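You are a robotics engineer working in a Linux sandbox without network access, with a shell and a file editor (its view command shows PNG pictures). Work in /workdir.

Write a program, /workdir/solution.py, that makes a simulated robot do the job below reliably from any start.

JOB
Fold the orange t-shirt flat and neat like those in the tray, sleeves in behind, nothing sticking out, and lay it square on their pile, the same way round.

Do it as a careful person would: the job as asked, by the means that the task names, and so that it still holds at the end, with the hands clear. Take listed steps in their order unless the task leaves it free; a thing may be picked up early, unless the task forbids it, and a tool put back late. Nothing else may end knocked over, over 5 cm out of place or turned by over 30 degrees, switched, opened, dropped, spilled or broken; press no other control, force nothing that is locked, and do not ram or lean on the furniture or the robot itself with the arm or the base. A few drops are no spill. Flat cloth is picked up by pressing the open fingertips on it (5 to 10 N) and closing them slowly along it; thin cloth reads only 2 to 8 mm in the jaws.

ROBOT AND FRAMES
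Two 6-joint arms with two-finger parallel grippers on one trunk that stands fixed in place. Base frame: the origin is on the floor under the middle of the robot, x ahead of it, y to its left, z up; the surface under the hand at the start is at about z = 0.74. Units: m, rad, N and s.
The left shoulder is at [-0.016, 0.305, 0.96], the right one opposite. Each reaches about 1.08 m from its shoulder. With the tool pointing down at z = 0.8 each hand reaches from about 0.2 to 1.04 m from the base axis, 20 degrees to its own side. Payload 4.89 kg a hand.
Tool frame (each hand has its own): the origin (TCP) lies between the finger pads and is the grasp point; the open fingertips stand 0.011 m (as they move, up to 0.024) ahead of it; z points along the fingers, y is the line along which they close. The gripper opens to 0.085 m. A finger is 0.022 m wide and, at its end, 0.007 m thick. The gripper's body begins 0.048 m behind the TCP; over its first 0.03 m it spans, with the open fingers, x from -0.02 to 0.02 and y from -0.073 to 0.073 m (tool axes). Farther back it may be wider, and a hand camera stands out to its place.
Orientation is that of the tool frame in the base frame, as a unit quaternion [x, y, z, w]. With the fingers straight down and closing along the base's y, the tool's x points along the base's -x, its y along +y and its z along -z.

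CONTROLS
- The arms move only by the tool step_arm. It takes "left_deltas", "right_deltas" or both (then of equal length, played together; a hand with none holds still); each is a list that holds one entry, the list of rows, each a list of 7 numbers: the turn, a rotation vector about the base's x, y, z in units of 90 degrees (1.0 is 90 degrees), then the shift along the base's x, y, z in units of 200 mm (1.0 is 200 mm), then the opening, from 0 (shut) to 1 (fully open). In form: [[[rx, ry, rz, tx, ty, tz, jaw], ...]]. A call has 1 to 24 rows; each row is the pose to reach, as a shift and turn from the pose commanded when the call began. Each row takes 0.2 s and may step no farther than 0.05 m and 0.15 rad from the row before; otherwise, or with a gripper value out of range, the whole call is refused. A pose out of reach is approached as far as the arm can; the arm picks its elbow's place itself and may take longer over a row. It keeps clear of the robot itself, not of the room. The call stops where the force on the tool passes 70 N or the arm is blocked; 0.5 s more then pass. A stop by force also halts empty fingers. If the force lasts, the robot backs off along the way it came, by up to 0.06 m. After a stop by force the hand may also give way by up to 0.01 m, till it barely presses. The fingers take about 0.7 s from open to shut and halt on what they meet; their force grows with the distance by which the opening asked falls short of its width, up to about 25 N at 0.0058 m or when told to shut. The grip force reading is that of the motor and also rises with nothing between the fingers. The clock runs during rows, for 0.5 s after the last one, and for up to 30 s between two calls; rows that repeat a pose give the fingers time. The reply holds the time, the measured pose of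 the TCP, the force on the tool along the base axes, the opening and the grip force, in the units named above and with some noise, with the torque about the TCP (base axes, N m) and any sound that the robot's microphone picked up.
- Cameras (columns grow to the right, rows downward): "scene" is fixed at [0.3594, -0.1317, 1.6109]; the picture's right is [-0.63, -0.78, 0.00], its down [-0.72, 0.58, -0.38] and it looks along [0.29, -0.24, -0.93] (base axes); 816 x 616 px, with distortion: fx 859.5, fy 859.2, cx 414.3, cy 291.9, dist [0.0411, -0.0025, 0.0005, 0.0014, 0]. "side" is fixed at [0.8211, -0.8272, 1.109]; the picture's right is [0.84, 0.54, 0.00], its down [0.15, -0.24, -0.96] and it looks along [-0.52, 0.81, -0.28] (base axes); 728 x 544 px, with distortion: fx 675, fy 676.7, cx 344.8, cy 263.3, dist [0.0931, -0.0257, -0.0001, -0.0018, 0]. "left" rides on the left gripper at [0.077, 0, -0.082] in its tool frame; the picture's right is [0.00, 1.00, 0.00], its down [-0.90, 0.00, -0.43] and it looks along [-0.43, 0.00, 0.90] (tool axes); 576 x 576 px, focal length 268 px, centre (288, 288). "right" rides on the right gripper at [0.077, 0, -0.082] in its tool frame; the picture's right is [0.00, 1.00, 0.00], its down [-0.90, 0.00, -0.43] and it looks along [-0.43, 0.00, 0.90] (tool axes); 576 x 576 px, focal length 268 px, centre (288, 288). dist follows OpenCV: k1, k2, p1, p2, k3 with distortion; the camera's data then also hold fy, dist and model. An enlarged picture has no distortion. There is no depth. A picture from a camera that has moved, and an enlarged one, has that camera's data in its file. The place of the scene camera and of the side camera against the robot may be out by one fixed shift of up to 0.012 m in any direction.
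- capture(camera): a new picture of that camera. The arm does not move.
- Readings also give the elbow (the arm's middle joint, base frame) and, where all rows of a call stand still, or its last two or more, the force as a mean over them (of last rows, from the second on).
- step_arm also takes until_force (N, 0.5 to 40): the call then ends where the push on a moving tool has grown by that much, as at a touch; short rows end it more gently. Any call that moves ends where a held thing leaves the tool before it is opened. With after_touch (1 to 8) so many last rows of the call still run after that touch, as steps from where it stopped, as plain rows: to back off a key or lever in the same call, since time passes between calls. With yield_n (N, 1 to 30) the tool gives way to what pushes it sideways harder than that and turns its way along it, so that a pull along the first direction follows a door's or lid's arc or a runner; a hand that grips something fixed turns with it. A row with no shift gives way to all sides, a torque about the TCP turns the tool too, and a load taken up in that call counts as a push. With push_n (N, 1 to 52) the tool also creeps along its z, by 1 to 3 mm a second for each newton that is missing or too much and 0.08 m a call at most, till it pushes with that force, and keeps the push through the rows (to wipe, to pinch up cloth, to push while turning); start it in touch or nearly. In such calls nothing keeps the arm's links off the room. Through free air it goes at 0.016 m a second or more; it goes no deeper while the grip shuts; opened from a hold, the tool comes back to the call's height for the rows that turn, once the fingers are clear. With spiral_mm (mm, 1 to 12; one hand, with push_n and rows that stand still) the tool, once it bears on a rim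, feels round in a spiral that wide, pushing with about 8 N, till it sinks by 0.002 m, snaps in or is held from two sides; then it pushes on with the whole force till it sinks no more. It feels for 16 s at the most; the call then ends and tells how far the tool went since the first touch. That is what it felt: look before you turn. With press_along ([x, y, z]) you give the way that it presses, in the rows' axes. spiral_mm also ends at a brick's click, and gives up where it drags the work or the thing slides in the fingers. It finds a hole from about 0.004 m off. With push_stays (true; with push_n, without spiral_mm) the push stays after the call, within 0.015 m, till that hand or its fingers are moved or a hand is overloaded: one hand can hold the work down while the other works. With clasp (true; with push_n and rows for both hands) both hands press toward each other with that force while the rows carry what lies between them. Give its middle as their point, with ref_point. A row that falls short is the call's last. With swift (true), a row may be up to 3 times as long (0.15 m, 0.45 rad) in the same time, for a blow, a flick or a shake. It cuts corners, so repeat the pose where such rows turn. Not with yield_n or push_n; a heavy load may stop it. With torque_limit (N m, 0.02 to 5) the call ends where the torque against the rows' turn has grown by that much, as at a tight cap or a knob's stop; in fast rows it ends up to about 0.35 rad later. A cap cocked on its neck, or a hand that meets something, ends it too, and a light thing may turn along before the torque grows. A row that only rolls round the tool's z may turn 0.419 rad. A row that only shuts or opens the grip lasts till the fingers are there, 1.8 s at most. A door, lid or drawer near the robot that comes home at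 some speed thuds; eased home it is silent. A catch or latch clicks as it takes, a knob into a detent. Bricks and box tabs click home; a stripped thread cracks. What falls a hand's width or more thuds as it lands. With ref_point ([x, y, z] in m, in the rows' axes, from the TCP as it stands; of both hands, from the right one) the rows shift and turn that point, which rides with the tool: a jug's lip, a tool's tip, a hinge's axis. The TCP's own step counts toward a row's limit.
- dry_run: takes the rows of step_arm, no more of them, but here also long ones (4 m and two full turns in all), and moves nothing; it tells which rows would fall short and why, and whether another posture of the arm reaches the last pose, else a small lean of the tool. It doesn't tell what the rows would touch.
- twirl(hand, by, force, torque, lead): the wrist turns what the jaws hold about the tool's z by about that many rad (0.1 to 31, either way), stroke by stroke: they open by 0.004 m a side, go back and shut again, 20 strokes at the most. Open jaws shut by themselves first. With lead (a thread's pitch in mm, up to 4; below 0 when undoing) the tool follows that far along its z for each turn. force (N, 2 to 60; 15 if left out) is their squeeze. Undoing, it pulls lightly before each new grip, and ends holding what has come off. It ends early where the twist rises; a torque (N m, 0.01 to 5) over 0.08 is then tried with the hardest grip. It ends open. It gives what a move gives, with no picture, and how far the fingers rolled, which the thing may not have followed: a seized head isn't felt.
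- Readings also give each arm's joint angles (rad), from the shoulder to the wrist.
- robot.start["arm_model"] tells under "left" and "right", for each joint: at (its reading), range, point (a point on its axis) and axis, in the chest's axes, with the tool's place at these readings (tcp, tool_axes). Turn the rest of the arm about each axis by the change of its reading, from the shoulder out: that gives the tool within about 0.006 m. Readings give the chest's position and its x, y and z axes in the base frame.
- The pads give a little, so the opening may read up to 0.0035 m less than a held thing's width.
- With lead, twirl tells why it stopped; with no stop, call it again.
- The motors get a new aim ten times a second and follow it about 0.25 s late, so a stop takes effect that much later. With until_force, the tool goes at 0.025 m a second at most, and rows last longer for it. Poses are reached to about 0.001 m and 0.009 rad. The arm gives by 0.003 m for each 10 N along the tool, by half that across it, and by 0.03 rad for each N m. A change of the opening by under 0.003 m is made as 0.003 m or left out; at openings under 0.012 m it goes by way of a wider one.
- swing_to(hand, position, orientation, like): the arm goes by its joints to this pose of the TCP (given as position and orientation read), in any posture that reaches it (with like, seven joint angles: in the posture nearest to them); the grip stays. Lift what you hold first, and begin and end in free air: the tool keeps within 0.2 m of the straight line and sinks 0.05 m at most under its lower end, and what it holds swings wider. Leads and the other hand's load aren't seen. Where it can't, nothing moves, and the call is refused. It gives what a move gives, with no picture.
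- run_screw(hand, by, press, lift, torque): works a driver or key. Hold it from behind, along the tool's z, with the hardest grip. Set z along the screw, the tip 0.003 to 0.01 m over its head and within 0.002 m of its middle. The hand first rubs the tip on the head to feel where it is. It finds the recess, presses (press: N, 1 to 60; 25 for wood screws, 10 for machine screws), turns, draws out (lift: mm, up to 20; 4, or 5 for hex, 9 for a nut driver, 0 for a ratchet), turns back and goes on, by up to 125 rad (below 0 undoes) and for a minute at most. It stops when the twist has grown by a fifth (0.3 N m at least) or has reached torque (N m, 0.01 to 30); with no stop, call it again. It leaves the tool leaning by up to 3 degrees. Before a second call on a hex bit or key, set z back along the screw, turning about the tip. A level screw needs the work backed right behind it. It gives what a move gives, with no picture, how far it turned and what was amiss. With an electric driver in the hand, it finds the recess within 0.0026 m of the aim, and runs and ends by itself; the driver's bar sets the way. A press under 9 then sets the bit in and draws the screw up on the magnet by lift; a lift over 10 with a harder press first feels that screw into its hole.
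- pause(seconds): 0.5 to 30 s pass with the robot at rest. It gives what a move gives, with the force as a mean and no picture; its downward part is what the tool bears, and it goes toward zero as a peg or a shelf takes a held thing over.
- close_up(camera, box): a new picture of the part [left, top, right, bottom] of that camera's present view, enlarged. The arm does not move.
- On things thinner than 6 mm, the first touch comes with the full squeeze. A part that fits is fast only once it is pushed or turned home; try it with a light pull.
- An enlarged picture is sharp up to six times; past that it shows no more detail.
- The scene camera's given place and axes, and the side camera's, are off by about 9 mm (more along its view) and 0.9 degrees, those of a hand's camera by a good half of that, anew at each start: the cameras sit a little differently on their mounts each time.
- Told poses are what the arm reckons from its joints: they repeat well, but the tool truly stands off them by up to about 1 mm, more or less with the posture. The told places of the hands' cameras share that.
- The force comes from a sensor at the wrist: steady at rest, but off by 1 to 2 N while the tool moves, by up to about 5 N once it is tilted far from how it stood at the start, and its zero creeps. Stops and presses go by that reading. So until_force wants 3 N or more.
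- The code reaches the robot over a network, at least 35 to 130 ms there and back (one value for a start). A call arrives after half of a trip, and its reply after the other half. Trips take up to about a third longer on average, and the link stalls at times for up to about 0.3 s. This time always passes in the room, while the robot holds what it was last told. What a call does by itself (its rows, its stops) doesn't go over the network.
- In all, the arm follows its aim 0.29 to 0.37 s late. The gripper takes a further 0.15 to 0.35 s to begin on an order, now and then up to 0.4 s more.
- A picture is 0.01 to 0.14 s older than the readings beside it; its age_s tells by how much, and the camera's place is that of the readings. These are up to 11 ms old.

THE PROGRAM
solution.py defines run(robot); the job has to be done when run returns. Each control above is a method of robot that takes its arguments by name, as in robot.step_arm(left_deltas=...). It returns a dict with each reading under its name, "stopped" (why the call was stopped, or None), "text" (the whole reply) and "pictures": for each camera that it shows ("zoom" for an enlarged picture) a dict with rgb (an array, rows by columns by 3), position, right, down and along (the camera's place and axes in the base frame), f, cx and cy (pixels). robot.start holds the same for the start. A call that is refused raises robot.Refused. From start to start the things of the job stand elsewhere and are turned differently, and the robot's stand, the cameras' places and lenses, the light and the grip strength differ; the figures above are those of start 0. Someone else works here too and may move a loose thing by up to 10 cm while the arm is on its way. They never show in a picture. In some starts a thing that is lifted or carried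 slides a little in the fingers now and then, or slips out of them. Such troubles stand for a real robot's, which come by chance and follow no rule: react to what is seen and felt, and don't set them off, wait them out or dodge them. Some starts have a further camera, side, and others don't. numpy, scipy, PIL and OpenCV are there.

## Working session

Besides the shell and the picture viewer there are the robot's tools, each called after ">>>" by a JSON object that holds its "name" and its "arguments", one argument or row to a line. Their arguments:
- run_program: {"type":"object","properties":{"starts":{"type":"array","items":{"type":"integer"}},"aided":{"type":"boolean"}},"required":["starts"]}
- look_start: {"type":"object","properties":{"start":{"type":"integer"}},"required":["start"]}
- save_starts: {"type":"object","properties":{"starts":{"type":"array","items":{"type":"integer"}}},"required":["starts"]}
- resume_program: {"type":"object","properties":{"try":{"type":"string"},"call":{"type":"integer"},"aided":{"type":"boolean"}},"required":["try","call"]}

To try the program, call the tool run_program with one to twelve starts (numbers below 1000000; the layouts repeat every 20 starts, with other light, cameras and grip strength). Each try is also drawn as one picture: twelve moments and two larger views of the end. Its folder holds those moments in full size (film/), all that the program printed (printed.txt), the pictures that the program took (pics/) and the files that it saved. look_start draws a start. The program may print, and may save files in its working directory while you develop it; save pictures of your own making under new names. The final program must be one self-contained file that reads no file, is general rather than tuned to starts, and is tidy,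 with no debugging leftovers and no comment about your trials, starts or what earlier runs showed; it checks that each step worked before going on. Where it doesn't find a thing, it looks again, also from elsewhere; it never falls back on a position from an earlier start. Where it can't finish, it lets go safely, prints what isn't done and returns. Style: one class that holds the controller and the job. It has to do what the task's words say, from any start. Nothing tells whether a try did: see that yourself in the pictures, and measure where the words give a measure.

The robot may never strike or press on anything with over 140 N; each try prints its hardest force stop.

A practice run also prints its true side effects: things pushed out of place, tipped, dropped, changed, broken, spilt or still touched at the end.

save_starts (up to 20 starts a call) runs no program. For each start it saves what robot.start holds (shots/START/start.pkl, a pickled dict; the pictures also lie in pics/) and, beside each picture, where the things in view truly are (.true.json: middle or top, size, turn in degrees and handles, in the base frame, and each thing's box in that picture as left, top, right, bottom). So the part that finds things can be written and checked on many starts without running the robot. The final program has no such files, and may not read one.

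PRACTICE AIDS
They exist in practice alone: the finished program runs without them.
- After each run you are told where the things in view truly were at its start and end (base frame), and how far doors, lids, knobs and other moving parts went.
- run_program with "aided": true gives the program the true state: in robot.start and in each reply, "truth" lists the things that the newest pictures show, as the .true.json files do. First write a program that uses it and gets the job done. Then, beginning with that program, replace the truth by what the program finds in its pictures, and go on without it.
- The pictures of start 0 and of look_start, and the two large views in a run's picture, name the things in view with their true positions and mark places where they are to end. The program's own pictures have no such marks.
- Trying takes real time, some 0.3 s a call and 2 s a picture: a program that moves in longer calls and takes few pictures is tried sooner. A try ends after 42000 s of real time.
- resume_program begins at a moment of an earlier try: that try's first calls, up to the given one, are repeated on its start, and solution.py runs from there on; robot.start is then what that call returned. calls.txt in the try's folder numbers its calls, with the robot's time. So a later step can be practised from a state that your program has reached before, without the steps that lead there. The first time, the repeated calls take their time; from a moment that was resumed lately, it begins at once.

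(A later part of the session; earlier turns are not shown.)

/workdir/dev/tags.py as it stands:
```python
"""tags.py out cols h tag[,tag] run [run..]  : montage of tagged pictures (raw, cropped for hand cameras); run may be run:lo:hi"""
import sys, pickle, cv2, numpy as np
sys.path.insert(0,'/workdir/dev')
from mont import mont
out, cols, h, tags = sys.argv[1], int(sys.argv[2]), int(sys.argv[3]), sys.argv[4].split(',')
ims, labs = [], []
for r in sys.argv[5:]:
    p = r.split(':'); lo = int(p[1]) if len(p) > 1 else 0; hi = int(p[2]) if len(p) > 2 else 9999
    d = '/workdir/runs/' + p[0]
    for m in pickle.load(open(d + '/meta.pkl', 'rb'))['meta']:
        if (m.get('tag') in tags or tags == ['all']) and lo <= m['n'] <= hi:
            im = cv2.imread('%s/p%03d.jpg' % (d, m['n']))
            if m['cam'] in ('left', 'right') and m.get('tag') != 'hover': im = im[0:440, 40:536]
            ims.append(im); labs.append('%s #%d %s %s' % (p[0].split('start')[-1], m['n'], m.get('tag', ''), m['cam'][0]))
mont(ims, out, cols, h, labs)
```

View /workdir/view/a.png

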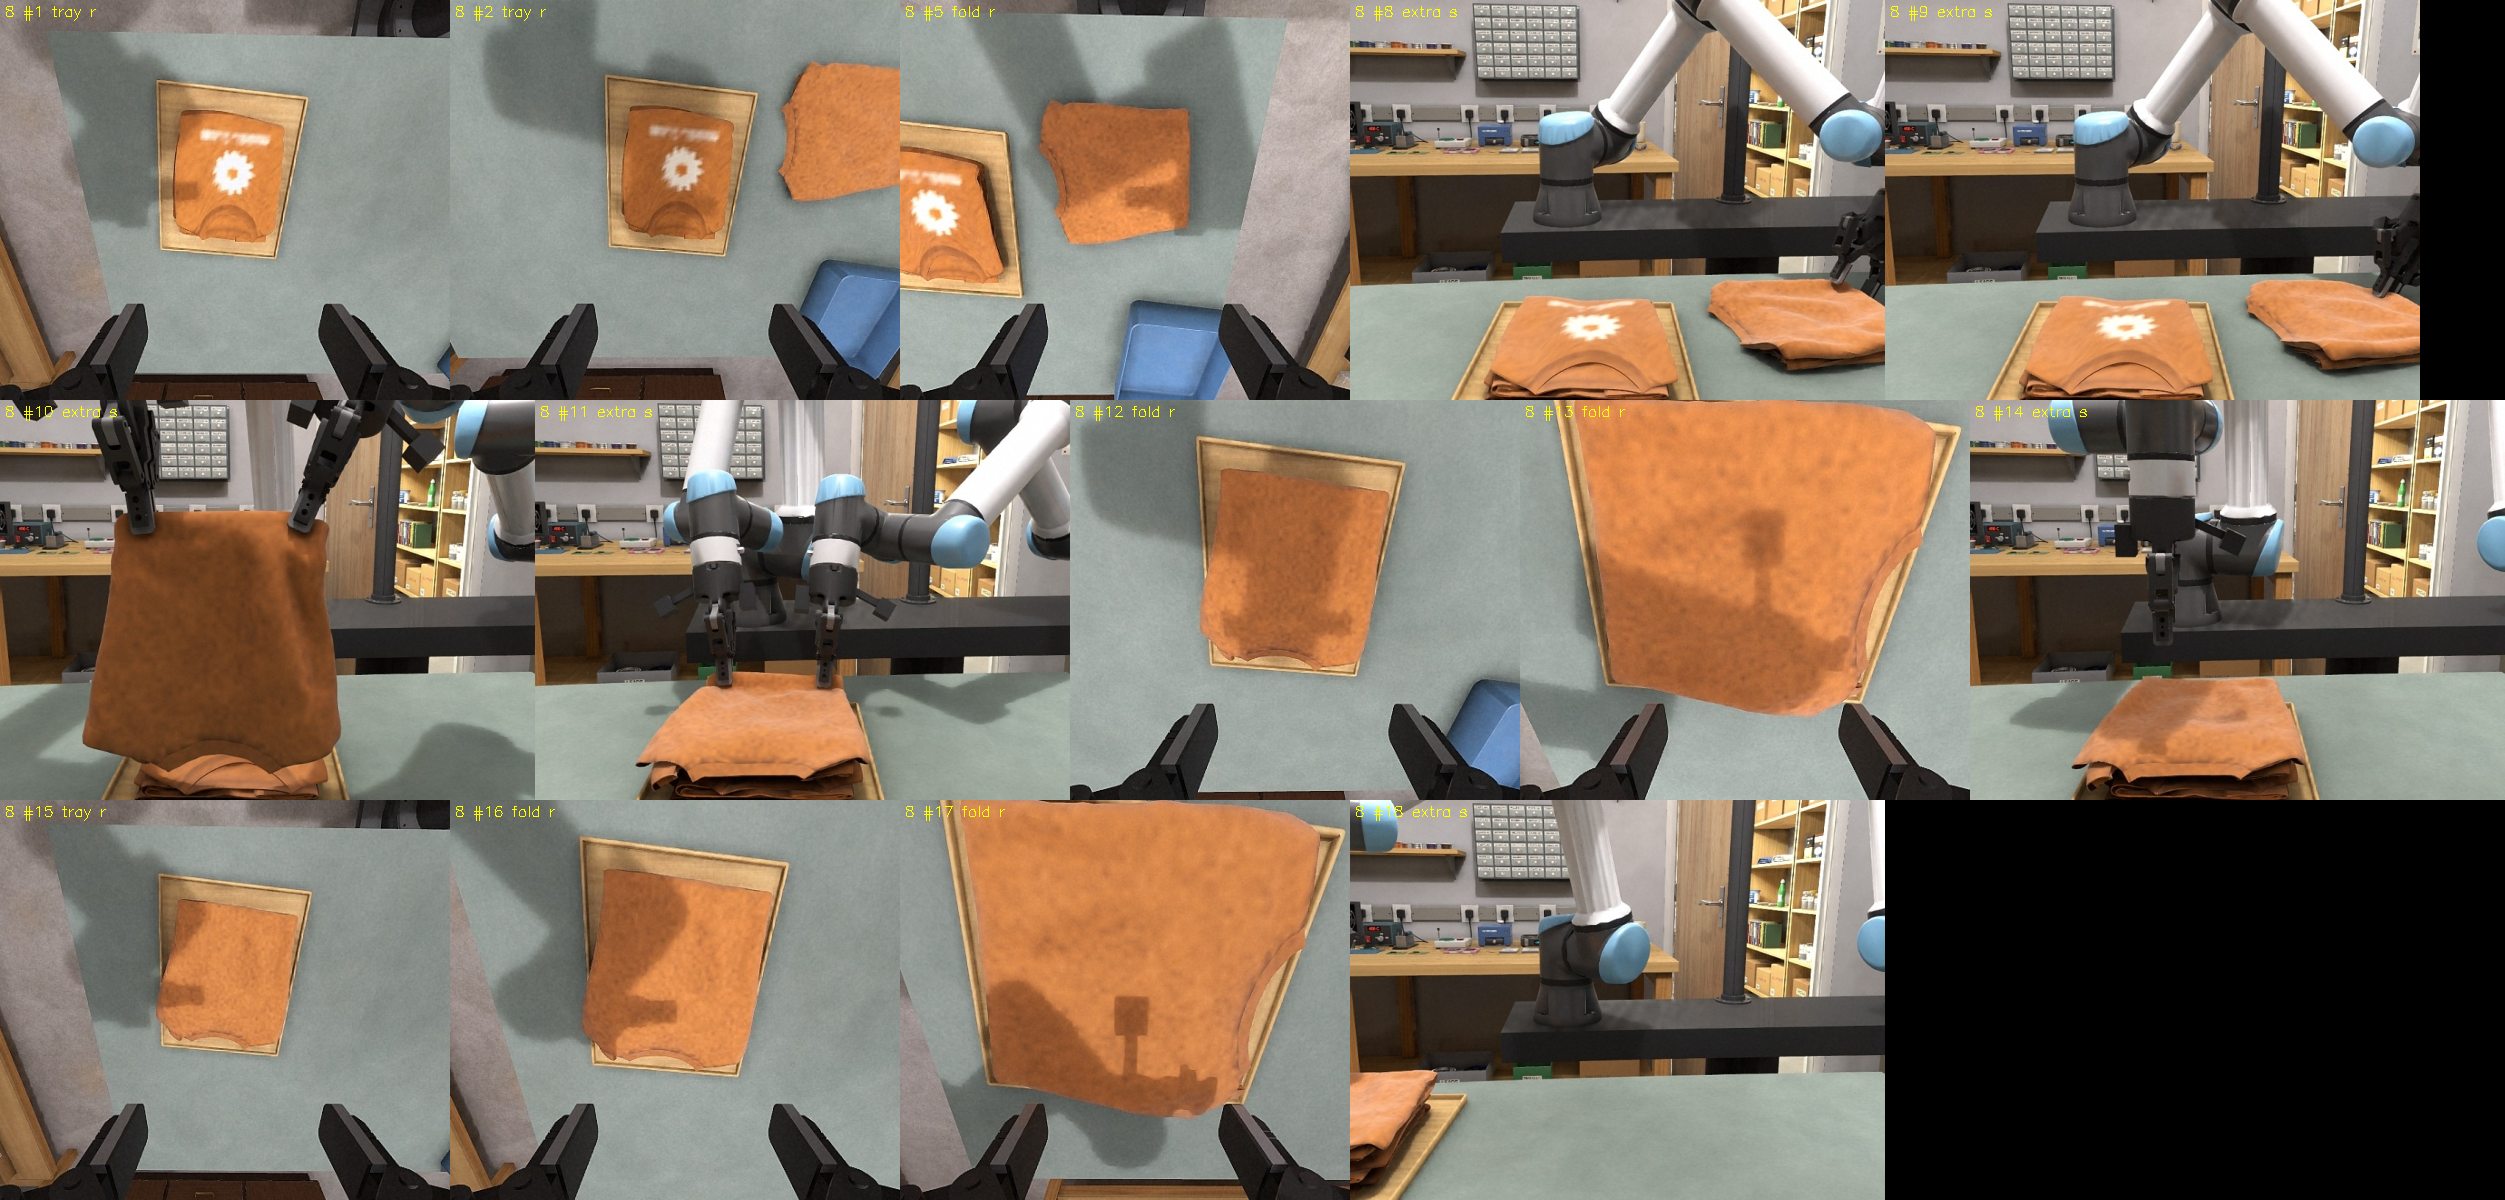

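```bash
cd /workdir; wc -l src/*; cat dev/mk.sh dev/mx.sh dev/res.sh; ls; ls dev
```

```text
  122 src/a_head.py
  181 src/b_motion.py
  200 src/c_vision.py
  212 src/d_spread.py
  160 src/e_fold.py
  126 src/x_base.py
   26 src/x_exp.py
   94 src/z_dev.py
 1121 total
cd /workdir/src && cat a_head.py b_motion.py c_vision.py d_spread.py e_fold.py z_dev.py > ../solution.py
cd /workdir/src && cat a_head.py b_motion.py c_vision.py d_spread.py e_fold.py z_dev.py x_base.py x_exp.py > ../solution.py
cd /workdir; date; R=$(ls runs | tail -1); echo $R; grep -v PIC runs/$R/log.txt | cut -c1-190 | tail -${1:-30}; python3 dev/tags.py view/a.png ${2:-3} ${3:-450} ${4:-extra,judge,fold} $R
dev
pics
runs
shots
solution.py
src
src_009
start0
view
allmaps.py
base.py
base2.py
cal.py
chain.py
dry.py
e1.py
e1b.py
e2.py
e3.py
fake.py
fr.py
geo.py
lay.py
maps.pkl
maps.py
mk.sh
mont.py
mx.sh
off.py
res.sh
show.py
sim.py
t1.py
t2.py
t3.py
t4.py
t5.py
t6.py
tags.py
x017.py
```

```bash
cd /workdir; cat src/a_head.py src/b_motion.py
```

```text
"""Spread a crumpled t-shirt, fold it, and lay it on the pile in the tray.

The right hand's camera does the looking.  Its pictures are warped onto a map of the table, on
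which the shirt's outline is measured.  The shirt is opened by hanging it from its tips and laying
it out again until it lies flat and face down.  Its sides are then folded in, its collar is brought
down to the hem, and the packet is laid on the pile.
"""
import itertools

import cv2
import numpy as np
from scipy.optimize import least_squares, minimize
from scipy.spatial.transform import Rotation

HANDS = ("left", "right")
INWARD = {"left": -1.0, "right": 1.0}
DOWN = Rotation.from_quat([0, 1, 0, 0])

# The arms (m).
UPPER_ARM, FOREARM, STRETCHED = 0.425, 0.392, 0.80
SIDE_STEP, WRIST, HAND = 0.134, 0.100, 0.266     # sideways offset, wrist link, wrist to fingertip
FINGERTIP = 0.024                                # shut fingertips ahead of the TCP
TOO_NEAR = 0.33                                  # least distance of a hand from its arm's base axis
TWIST = 2.85                                     # how far a hand may turn against its arm (rad)

# The map: rows run from far to near, columns from left to right.
CELL, FAR, LEFT, MAP_SIZE = 0.002, 1.35, 0.40, (850, 630)

# Half of the flat shirt, as (along from the hem, across from the middle).
LENGTH, HALF_WIDTH = 0.47, 0.175
SHOULDER = (0.425, HALF_WIDTH)
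CUFF = (0.355, 0.28)
BODY = [(0, HALF_WIDTH), SHOULDER, (LENGTH, 0.06), (LENGTH - 0.012, 0.03)]
SLEEVE = [(0.29, HALF_WIDTH), (0.265, 0.235), CUFF, SHOULDER]
SLEEVE_SWEEP = [(0.22, HALF_WIDTH), (0.22, 0.24), (0.33, 0.30), (0.44, 0.30), (0.52, 0.22), (0.50, 0.15)]


def heading(angle):
    return np.stack([np.cos(angle), np.sin(angle)], -1)


def bearing(vector):
    return np.arctan2(vector[..., 1], vector[..., 0])


def wrap(angle, period=2 * np.pi):
    return (angle + period / 2) % period - period / 2


def length_of(vector):
    return np.linalg.norm(vector, axis=-1)


def placed(frame, points):
    """Points given as (along, across) in a frame (x, y, angle), as points on the table."""
    points = np.asarray(points, float)
    return frame[:2] + points[..., :1] * heading(frame[2]) + points[..., 1:] * heading(frame[2] + np.pi / 2)


def within(frame, points):
    """The reverse of placed."""
    return (np.asarray(points) - frame[:2]) @ np.stack([heading(frame[2]), heading(frame[2] + np.pi / 2)], -1)


def mirrored(half):
    return np.array(list(half) + [(u, -v) for u, v in reversed(half)])


def cells(points):
    """Map coordinates (column, row) of points on the table."""
    return (np.array([LEFT, FAR]) - np.asarray(points)[..., ::-1]) / CELL


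def points_of(mask):
    return np.column_stack([FAR - rows * CELL, LEFT - columns * CELL])


def drawn(*polygons):
    mask = np.zeros(MAP_SIZE[::-1], np.uint8)
    for polygon in polygons:
        cv2.fillPoly(mask, [np.round(cells(polygon) * 8).astype(np.int32)], 1, shift=3)
    return mask > 0


def sampled(layer, points):
    index = np.clip(np.round(cells(points)).astype(int), 0, np.array(MAP_SIZE) - 1)
    return layer[index[..., 1], index[..., 0]]


def morphed(mask, operation, radius):
    size = 2 * max(1, round(radius / CELL)) + 1
    disc = cv2.getStructuringElement(cv2.MORPH_ELLIPSE, (size, size))
    return cv2.morphologyEx(mask.astype(np.uint8), operation, disc) > 0


def largest(mask):
    """The largest patch of a mask, with its holes filled."""
    outlines, _ = cv2.findContours(mask.astype(np.uint8), cv2.RETR_EXTERNAL, cv2.CHAIN_APPROX_SIMPLE)
    patch = np.zeros(mask.shape, np.uint8)
    if outlines:
        cv2.drawContours(patch, [max(outlines, key=cv2.contourArea)], -1, 1, cv2.FILLED)
    return patch > 0


def hull(mask):
    filled = np.zeros(mask.shape, np.uint8)
    if mask.any():
        cv2.fillConvexPoly(filled, cv2.convexHull(cv2.findNonZero(mask.astype(np.uint8))), 1)
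    return filled > 0


def depth_in(mask):
    """Each cell's distance from the rim of a mask, negative outside."""
    inside, outside = (cv2.distanceTransform(m.astype(np.uint8), cv2.DIST_L2, 5) for m in (mask, ~mask))
    return np.clip((inside - outside) * CELL, -1, 1)


def area(mask):
    return np.count_nonzero(mask) * CELL ** 2


class ShirtFolder:
    """A step that goes wrong raises RuntimeError; the job then goes on from a new look."""

    def __init__(self, robot):
        self.robot = robot
        self.reading = start = robot.start
        self.table = 0.74
        self.shoulder = {hand: np.add(start["chest position"], start["arm_model"][hand]["point"][0]) for hand in HANDS}
        self.sent = {hand: self.measured(hand) for hand in HANDS}
        self.at = {hand: dict(xy=position[:2], h=position[2] - FINGERTIP - self.table, jaw=1.0, lean=np.zeros(2),
                              yaw=(turn * DOWN.inv()).as_euler("zyx")[0])
                   for hand, (position, turn) in self.sent.items()}
        self.middle = (self.at["left"]["xy"] + self.at["right"]["xy"]) / 2 + (0.15, -0.1)
        self.mount = np.zeros(6)     # correction of the right camera's turn and place
        self.tint = None             # the table's colour
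        self.top = self.edge = self.room = self.tray = None
        self.pile_top = 0.04

    # ------------------------------------------------------------------ the arms

    def measured(self, hand):
        return np.array(self.reading[hand + "_position"]), Rotation.from_quat(self.reading[hand + "_orientation"])

    def reach(self, hand, xy, h):
        """The arm's bearing, and the outward tilt that the hand needs (below 0: has to spare)."""
        away = np.asarray(xy) - self.shoulder[hand][:2]
        distance = np.maximum(length_of(away), SIDE_STEP + 0.01)
        out, up = np.sqrt(distance ** 2 - SIDE_STEP ** 2), self.table + h - self.shoulder[hand][2]
        span, hand_span = np.hypot(out, up), np.hypot(WRIST, HAND)
        cosine = (span ** 2 + hand_span ** 2 - STRETCHED ** 2) / (2 * span * hand_span)
        tilt = np.arctan2(out, -up) - np.arccos(np.clip(cosine, -1, 1)) - np.arctan2(WRIST, HAND)
        return bearing(away) - INWARD[hand] * np.arcsin(SIDE_STEP / distance), tilt

    def strain(self, hand, xy, h):
        """By how many metres a place is too far from an arm or too near it (below 0: within reach)."""
        distance = length_of(np.asarray(xy) - self.shoulder[hand][:2])
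        span = np.hypot(distance, self.table + h - self.shoulder[hand][2])
        return np.maximum(span - 1.06, TOO_NEAR - distance)

    def tool_pose(self, hand, spot):
        """The TCP's pose for a spot: fingertips at xy and h over the table, the wrist leaning along lean."""
        pan, tilt = self.reach(hand, spot["xy"], spot["h"])
        outward = spot["lean"] @ heading(pan)
        least = min(0.0, (0.31 - length_of(spot["xy"] - self.shoulder[hand][:2])) / HAND)
        lean = spot["lean"] + heading(pan) * (min(max(outward, least), -tilt - 0.2 * length_of(spot["lean"])) - outward)
        yaw = np.clip(spot["yaw"], pan - TWIST, pan + TWIST)
        turn = Rotation.from_rotvec([-lean[1], lean[0], 0]) * Rotation.from_euler("z", yaw) * DOWN
        return np.append(spot["xy"], self.table + spot["h"]) - turn.apply([0, 0, FINGERTIP]), turn

    def balls(self, hand, spot):
        """The arm at a spot as a chain of balls: rows of x, y, z and radius."""
        position, turn = self.tool_pose(hand, spot)
        along = turn.apply([0, 0, 1])
        tip, wrist = position + FINGERTIP * along, position - (HAND - FINGERTIP) * along
        out = np.append(heading(self.reach(hand, wrist[:2], 0)[0]), 0)
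        side = np.cross([0, 0, 1], out)
        link = np.cross(side, along)
        knee = wrist + WRIST * link / np.linalg.norm(link)
        offset = INWARD[hand] * SIDE_STEP * side
        arm = knee - offset - self.shoulder[hand]
        span = min(np.linalg.norm(arm), UPPER_ARM + FOREARM)
        rise = np.arctan2(arm[2], arm @ out) + np.arccos(
            np.clip((span ** 2 + UPPER_ARM ** 2 - FOREARM ** 2) / (2 * span * UPPER_ARM), -1, 1))
        elbow = self.shoulder[hand] + UPPER_ARM * (np.cos(rise) * out + [0, 0, np.sin(rise)])
        camera = position + turn.apply([0.08, 0, -0.09])
        links = [(self.shoulder[hand] + offset, elbow + offset, 0.065), (elbow, knee - offset, 0.055),
                 (knee - offset, knee, 0.05), (knee, wrist, 0.05), (wrist, tip - 0.07 * along, 0.055),
                 (tip, position, 0.03), (camera, camera, 0.035)]
        return np.vstack([np.column_stack([np.linspace(a, b, 7), np.full(7, radius)]) for a, b, radius in links])

    def clearance(self, spots):
        left, right = (self.balls(hand, spots[hand]) for hand in HANDS)
        return np.min(length_of(left[:, None, :3] - right[:, :3]) - left[:, None, 3] - right[:, 3])

    def play(self, rows, **options):
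        """Send rows of (position, turn, jaw) for one hand or both."""
        for first in range(0, len(next(iter(rows.values()))), 24):
            part = {hand: poses[first:first + 24] for hand, poses in rows.items()}
            deltas = {hand + "_deltas": [[[*((turn * self.sent[hand][1].inv()).as_rotvec() / (np.pi / 2)).tolist(),
                                           *((position - self.sent[hand][0]) / 0.2).tolist(), float(jaw)]
                                          for position, turn, jaw in poses]] for hand, poses in part.items()}
            self.reading = self.robot.step_arm(**deltas, **options)
            for hand, poses in part.items():
                position, turn, self.at[hand]["jaw"] = poses[-1]
                miss = np.linalg.norm(position - self.measured(hand)[0])
                off_course = self.reading["stopped"] or "push_n" in options or miss > 0.008
                self.sent[hand] = self.measured(hand) if off_course or not options else (position, turn)
                if off_course:
                    tip = self.sent[hand][0] + self.sent[hand][1].apply([0, 0, FINGERTIP])
                    self.at[hand].update(xy=tip[:2], h=tip[2] - self.table)
            if self.reading["stopped"]:
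                break
        return self.reading["stopped"]

    def move(self, paths, **options):
        """Follow waypoints.  Each names what changes, and may give a speed and a least number of rows."""
        rows = {hand: [] for hand in paths}
        pose = {hand: self.sent[hand] for hand in paths}
        for waypoints in zip(*paths.values()):
            speed, least = waypoints[0].get("speed", 0.5), waypoints[0].get("rows", 1)
            step, twist = 0.2 * speed, np.clip(0.7 * speed, 0.135, 0.4)
            if step > 0.049:
                options["swift"] = True
            else:
                twist = 0.135
            lines = {}
            for hand, waypoint in zip(paths, waypoints):
                old = self.at[hand]
                self.at[hand] = new = {key: np.asarray(waypoint.get(key, old[key]), float) for key in old}
                spots = [{key: old[key] + s * (new[key] - old[key]) for key in old} for s in np.linspace(0, 1, 17)]
                lines[hand] = [(*pose[hand], old["jaw"])] + [(*self.tool_pose(hand, s), s["jaw"]) for s in spots[1:]]
                pose[hand] = lines[hand][-1][:2]
            effort = np.max([[max(np.linalg.norm(b[0] - a[0]) / step, (b[1] * a[1].inv()).magnitude() / twist, 1e-3)
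                              for a, b in zip(line, line[1:])] for line in lines.values()], axis=0)
            effort = np.append(0, np.cumsum(effort))
            count = max(least, int(np.ceil(effort[-1])))
            for s in np.interp(np.arange(1, count + 1) / count * effort[-1], effort, np.arange(17)):
                i = min(int(s), 15)
                for hand, line in lines.items():
                    (p, r, j), (q, t, k) = line[i:i + 2]
                    rows[hand].append((p + (s - i) * (q - p), (t * r.inv()) ** (s - i) * r, np.clip(j + (s - i) * (k - j), 0, 1)))
        stopped = self.play(rows, **options)
        if stopped and "until_force" not in options:
            raise RuntimeError("a move was stopped: " + stopped)
        return stopped

    def grip(self, hand, xy, closing, turn_to=0.0):
        """The spot for a pinch that closes along an angle, in a posture that can then turn on by turn_to."""
        pan, tilt = self.reach(hand, xy, 0.0)
        yaw = pan if tilt > 0.04 else closing - np.pi / 2
        yaw = pan + wrap(yaw - pan + turn_to / 2, np.pi) - turn_to / 2
        return dict(xy=np.asarray(xy), h=0.0, yaw=yaw, jaw=0.55, lean=np.zeros(2))

    def pinch(self, spots, slide=(0.0, 0.0)):
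        """Press the open fingertips on the cloth, close them, and check that they hold it."""
        self.move({hand: [dict(h=max(self.at[hand]["h"], 0.14)), dict(spot, h=0.14)] for hand, spot in spots.items()})
        self.hovering(spots)
        self.move({hand: [dict(h=spot["h"] + 0.04, speed=0.24), dict(h=spot["h"] + self.low_edge(hand, spot), speed=0.12)]
                   for hand, spot in spots.items()})
        shares = [0, 0, 0, 0.2, 0.4, 0.6, 0.8, 1, 1]
        for _ in range(3):
            rows = {hand: [(self.sent[hand][0] + np.append(np.multiply(slide, share) + 0.0012 * (i % 2) * heading(spot["yaw"]), 0),
                            self.sent[hand][1], spot["jaw"] * (1 - share) if len(shares) > 2 else 0.0)
                           for i, share in enumerate(shares)] for hand, spot in spots.items()}
            if not self.play(rows, push_n=7, press_along=[0, 0, -1]):
                break
            shares = [0, 0]
        self.check_hold(spots)

    def hovering(self, spots):
        pass

    def low_edge(self, hand, spot):
        """The height at which the edges of leaning fingertips are just clear of the cloth."""
        return 0.003 + 0.011 * np.hypot(*self.tool_pose(hand, spot)[1].apply([0, 0, 1])[:2])

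    def check_hold(self, hands):
        for hand in hands:
            if self.reading[hand + "_width"] < 0.001:
                raise RuntimeError("the %s hand holds no cloth" % hand)

    def release(self, hands, rise=0.12):
        """Waypoints that open the hands where they stand and lift them off the cloth."""
        return {hand: [dict(jaw=0.5, h=hands[hand] + 0.004, rows=3, speed=0.2), dict(h=hands[hand] + 0.008, rows=2, speed=0.2),
                       dict(h=hands[hand] + rise, speed=0.24)] for hand in hands}

    def park(self):
        """Take the left hand out of the right one's way."""
        self.move({"left": [dict(h=max(self.at["left"]["h"], 0.2)),
                            dict(xy=self.shoulder["left"][:2] + (0.42, 0.0), h=0.4, yaw=-0.3, jaw=1, lean=(0, 0), speed=0.7)]})

    def feel_table(self, xy):
        self.move({"right": [dict(xy=xy, h=0.15, yaw=0, jaw=0, lean=(0, 0)), dict(h=0.03, speed=0.24)]})
        if not self.move({"right": [dict(h=-0.03, speed=0.02)]}, until_force=4):
            raise RuntimeError("the table was not felt")
        rise = self.at["right"]["h"]
        self.table += rise
        for hand in HANDS:
            self.at[hand]["h"] = self.at[hand]["h"] - rise
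        self.move({"right": [dict(h=0.15, speed=0.24)]})
```

```bash
cd /workdir; cat src/c_vision.py
```

```text
    # ------------------------------------------------------------------ seeing

    def photo(self, hand, xy, height=0.55, yaw=0.0):
        """A picture in which the point xy lies in the middle of what the fingers leave free."""
        spot = dict(xy=np.asarray(xy), h=height, yaw=yaw, jaw=1.0, lean=np.zeros(2))
        for _ in range(12):
            position, turn = self.tool_pose(hand, spot)
            eye, ray = position + turn.apply([0.077, 0, -0.082]), turn.apply([-0.12, 0, 1])
            spot["xy"] = spot["xy"] + 0.35 * (xy - (eye + ray * (self.table - eye[2]) / ray[2])[:2])
        away = spot["xy"] - self.shoulder[hand][:2]
        spot["xy"] = spot["xy"] + heading(bearing(away)) * max(0.0, TOO_NEAR - length_of(away))
        self.move({hand: [dict(h=max(self.at[hand]["h"], 0.14)), dict(spot, speed=0.7), dict(rows=1)]})
        return self.snap(hand)

    def snap(self, hand):
        return dict(self.robot.capture(camera=hand)["pictures"][hand], hand=hand)

    @staticmethod
    def camera(picture, mount):
        axes = np.column_stack([picture["right"], picture["down"], picture["along"]])
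        return picture["position"] + axes @ mount[3:], axes @ Rotation.from_rotvec(mount[:3]).as_matrix()

    def flatten(self, picture, h=0.003):
        """A picture warped onto the map at height h: what is seen, brightness, and two colour ratios."""
        eye, axes = self.camera(picture, self.mount * (picture["hand"] == "right"))
        lens = [[picture["f"], 0, picture["cx"] - 0.5], [0, picture["f"], picture["cy"] - 0.5], [0, 0, 1]]
        warp = lens @ axes.T @ [[0, -CELL, FAR - eye[0]], [-CELL, 0, LEFT - eye[1]], [0, 0, self.table + h - eye[2]]]
        free = np.zeros(picture["rgb"].shape[:2], np.float32)
        free[2:320, 2:-2] = free[320:470, 205:-205] = 1
        layers = np.dstack([cv2.GaussianBlur(picture["rgb"].astype(np.float32), (0, 0), 0.6), free])
        flat = cv2.warpPerspective(layers, warp, MAP_SIZE, flags=cv2.INTER_LINEAR | cv2.WARP_INVERSE_MAP)
        red, green, blue = np.moveaxis(np.log(flat[..., :3] + 4), -1, 0)
        seen, tint = flat[..., 3] > 0.99, np.zeros(2) if self.tint is None else self.tint
        return dict(seen=seen, light=green, warm=(red - green - tint[0]) * seen, yellow=(green - blue - tint[1]) * seen)

    def learn_tint(self, picture):
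        """Take the commonest colour under the camera for the table's."""
        self.tint = None
        view = self.flatten(picture)
        near = view["seen"] & drawn(self.middle + 0.25 * heading(np.arange(0, 6.2, 0.5)))
        colours = np.column_stack([view["warm"][near], view["yellow"][near]])
        tint = np.median(colours, axis=0)
        for radius in (0.15, 0.08, 0.05):
            tint = np.median(colours[length_of(colours - tint) < radius], axis=0)
        self.tint = tint

    @staticmethod
    def orange(view):
        """Cloth, told strictly from the wood of the tray."""
        return view["warm"] + 0.5 * view["yellow"] > 0.62

    def survey(self):
        """Map the table's edge, the tray, and the room that the things on the table leave."""
        bare, wood, cloth = (np.zeros(MAP_SIZE[::-1], bool) for _ in range(3))
        for shift in ((0, 0), (0, -0.35), (0.05, 0.3), (0.15, 0)):
            picture = self.photo("right", self.middle + shift)
            if self.tint is None:
                self.learn_tint(picture)
            view = self.flatten(picture)
            plain = view["seen"] & (abs(view["warm"]) < 0.055) & (abs(view["yellow"]) < 0.09)
            bare |= morphed(morphed(plain, cv2.MORPH_CLOSE, 0.002), cv2.MORPH_OPEN, 0.008)
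            wood |= morphed((view["warm"] > 0.1) & (view["yellow"] > 0.17) & ~self.orange(view), cv2.MORPH_OPEN, 0.006)
            cloth |= self.orange(view)
        if self.top is None:
            patch = points_of(largest(morphed(bare, cv2.MORPH_OPEN, 0.02)))
            self.top = drawn(cv2.boxPoints(cv2.minAreaRect(patch.astype(np.float32))))
        top = self.top
        self.tray = hull(largest(morphed(wood & top & ~bare, cv2.MORPH_CLOSE, 0.02)))
        if area(self.tray) < 0.04:
            raise RuntimeError("the tray was not found")
        self.tray = morphed(self.tray, cv2.MORPH_DILATE, 0.008)
        things = morphed(top & ~bare & ~largest(morphed(cloth & top & ~self.tray, cv2.MORPH_DILATE, 0.008)), cv2.MORPH_OPEN, 0.025)
        self.edge, self.room = depth_in(top), depth_in(~(things | self.tray))
        return largest(cloth & top & ~self.tray)

    def cloth_in(self, view):
        """The shirt's outline in a view."""
        usable = view["seen"] & (self.edge > 0) & ~self.tray
        return largest(morphed(usable & (view["warm"] > 0.27) & (view["yellow"] > 0.15), cv2.MORPH_CLOSE, 0.003))

    def look(self, xy, height=0.55):
        """Look at the shirt, moving on until all of it is in the picture."""
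        for tried in range(4):
            view = self.flatten(self.photo("right", xy, height))
            view["cloth"] = cloth = self.cloth_in(view)
            if area(cloth) < 0.008:
                cloth = self.survey()
                if area(cloth) < 0.008:
                    raise RuntimeError("the shirt is not on the table")
            elif not np.any(morphed(cloth, cv2.MORPH_DILATE, 0.006) & ~view["seen"]):
                break
            points = points_of(cloth)
            xy, height = (points.min(0) + points.max(0)) / 2, min(0.62, height + 0.04)
        view["points"] = points_of(view["cloth"])
        return view

    @staticmethod
    def print_in(view, cloth):
        """The white print on a patch of cloth."""
        return morphed(morphed(cloth, cv2.MORPH_ERODE, 0.005) & (view["warm"] < 0.3) & (view["yellow"] < 0.25), cv2.MORPH_OPEN, 0.002)

    def pile_in(self, view):
        return largest(morphed(self.orange(view) & morphed(self.tray, cv2.MORPH_DILATE, 0.03), cv2.MORPH_OPEN, 0.004))

    def calibrate(self):
        """Sight the pile's emblem from many poses, to find the camera's true mount and the pile's height."""
        centre = points_of(self.tray).mean(0)
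        pan = self.reach("right", centre, 0)[0]
        sightings = []
        for height, yaw, shift in ((0.45, 0, (0, 0)), (0.45, 1.5, (0.1, 0.1)), (0.2, 2.6, (0, 0)), (0.2, 0.5, (0, 0)),
                                   (0.2, -1.5, (0, 0)), (0.4, -2.6, (0.08, 0)), (0.35, -1.2, (0.15, 0)), (0.35, 0.3, (0, 0.18)),
                                   (0.35, 0, (0.05, -0.15))):
            picture = self.photo("right", centre + shift, height, pan + yaw)
            view = self.flatten(picture, self.pile_top)
            emblem = largest(self.print_in(view, morphed(self.pile_in(view), cv2.MORPH_CLOSE, 0.02)))
            if area(emblem) > 0.002 and not np.any(morphed(emblem, cv2.MORPH_DILATE, 0.01) & ~view["seen"]):
                eye, axes = self.camera(picture, self.mount)
                ray = (np.append(points_of(emblem).mean(0), self.table + self.pile_top) - eye) @ axes
                sightings.append((picture, ray[:2] / ray[2]))
        if len(sightings) < 6:
            raise RuntimeError("the pile was not seen well enough")

        def misses(guess):
            cameras = [self.camera(picture, guess[:6]) for picture, _ in sightings]
            rays = np.array([(guess[6:] - eye) @ axes for eye, axes in cameras])
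            errors = rays[:, :2] / rays[:, 2:] - [ray for _, ray in sightings]
            return np.append(errors / 0.0015, guess[:6] / np.repeat([0.008, 0.005], 3))

        fit = least_squares(misses, [*self.mount, *centre, self.table + self.pile_top], loss="soft_l1", x_scale=0.01)
        if np.median(abs(fit.fun[:-6])) > 2:
            raise RuntimeError("the pile moved while it was sighted")
        self.mount, self.pile_top = fit.x[:6], fit.x[8] - self.table
        return fit

    def find_pile(self):
        """The pile as a frame at its middle that points to the collar, and its length and width."""
        centre = points_of(self.tray).mean(0)
        for _ in range(2):
            view = self.flatten(self.photo("right", centre + (0.03, 0), 0.42), self.pile_top)
            pile = hull(self.pile_in(view))
            if area(pile) < 0.03:
                raise RuntimeError("the pile was not found")
            centre = points_of(pile).mean(0)
        white = self.print_in(view, morphed(self.pile_in(view), cv2.MORPH_CLOSE, 0.02))
        emblem = largest(white)
        lettering = white & ~emblem
        if area(lettering) < 0.0003:
            raise RuntimeError("the print on the pile was not seen")
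        return self.box(self.pile_in(view), bearing(points_of(emblem).mean(0) - np.median(points_of(lettering), axis=0)))

    @staticmethod
    def box(mask, toward):
        """The box whose sides best follow a patch's outline: a frame at its middle, about along toward, and its two sizes."""
        outline = points_of(mask & ~morphed(mask, cv2.MORPH_ERODE, CELL))
        centre, size, angle = cv2.minAreaRect(outline.astype(np.float32))
        quarters = int(np.round(wrap(toward - np.radians(angle)) / (np.pi / 2)))
        guess = [*centre, toward + wrap(np.radians(angle) - toward, np.pi / 2), *(size[::-1] if quarters % 2 else size)]
        fit = least_squares(lambda box: np.max(abs(within(box, outline)) - box[3:] / 2, axis=1), guess, loss="soft_l1", f_scale=0.002)
        return fit.x[:3], fit.x[3:] + CELL

    def fit_shirt(self, view):
        """The frame (at the hem's middle, pointing to the collar) in which the pattern best covers the cloth."""
        pattern = np.array([0.4, -0.4, 0.0])
        body = drawn(placed(pattern, mirrored(BODY)))
        sweep = drawn(*(placed(pattern, np.multiply(SLEEVE_SWEEP, (1, side))) for side in (1, -1)))
        worth = cv2.GaussianBlur(np.where(body, 1.0, np.where(sweep, 0.4, -1.0)).astype(np.float32), (0, 0), 3)
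        points = view["points"][::23]

        def loss(frame):
            return -np.mean(sampled(worth, placed(pattern, within(frame, points))))

        def centred(angle):
            return np.append(points.mean(0) - 0.53 * LENGTH * heading(angle), angle)

        seeds = sorted(map(centred, np.radians(np.arange(0, 360, 10))), key=loss)[:8]
        fits = [minimize(loss, seed, method="Nelder-Mead", options=dict(
            initial_simplex=seed + np.vstack([np.zeros(3), np.diag([0.03, 0.03, 0.1])]), xatol=1e-3, fatol=1e-4)) for seed in seeds]
        return min(fits, key=lambda fit: fit.fun).x

    @staticmethod
    def true_up(frame, points):
        """A frame moved onto the straight sides and the hem of a flat shirt."""
        for _ in range(2):
            local = within(frame, points)
            bands = [local[abs(local[:, 0] - u) < 0.004] for u in np.arange(0.05, 0.23, 0.02)]
            middles = np.array([(band[:, 0].mean(), (band[:, 1].min() + band[:, 1].max()) / 2) for band in bands if len(band)])
            hem = [local[abs(local[:, 1] - v) < 0.004, 0].min(initial=0.1) for v in np.arange(-0.12, 0.13, 0.03)]
            if len(middles) < 5:
                break
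            slope, offset = np.polyfit(*middles.T, 1)
            frame = np.append(placed(frame, (np.median(hem), offset)), frame[2] + slope)
        return frame

    def tip(self, points, score, inset=0.022):
        """The pinchable point that scores highest: where to pinch it, and the way that it points."""
        score = score - 5 * np.maximum(0, 0.012 - sampled(self.edge, points)) - 5 * np.maximum(0, 0.03 - sampled(self.room, points))
        end = points[np.argmax(score)]
        way = bearing(end - points[length_of(points - end) < 0.045].mean(0))
        return end - inset * heading(way), way
```

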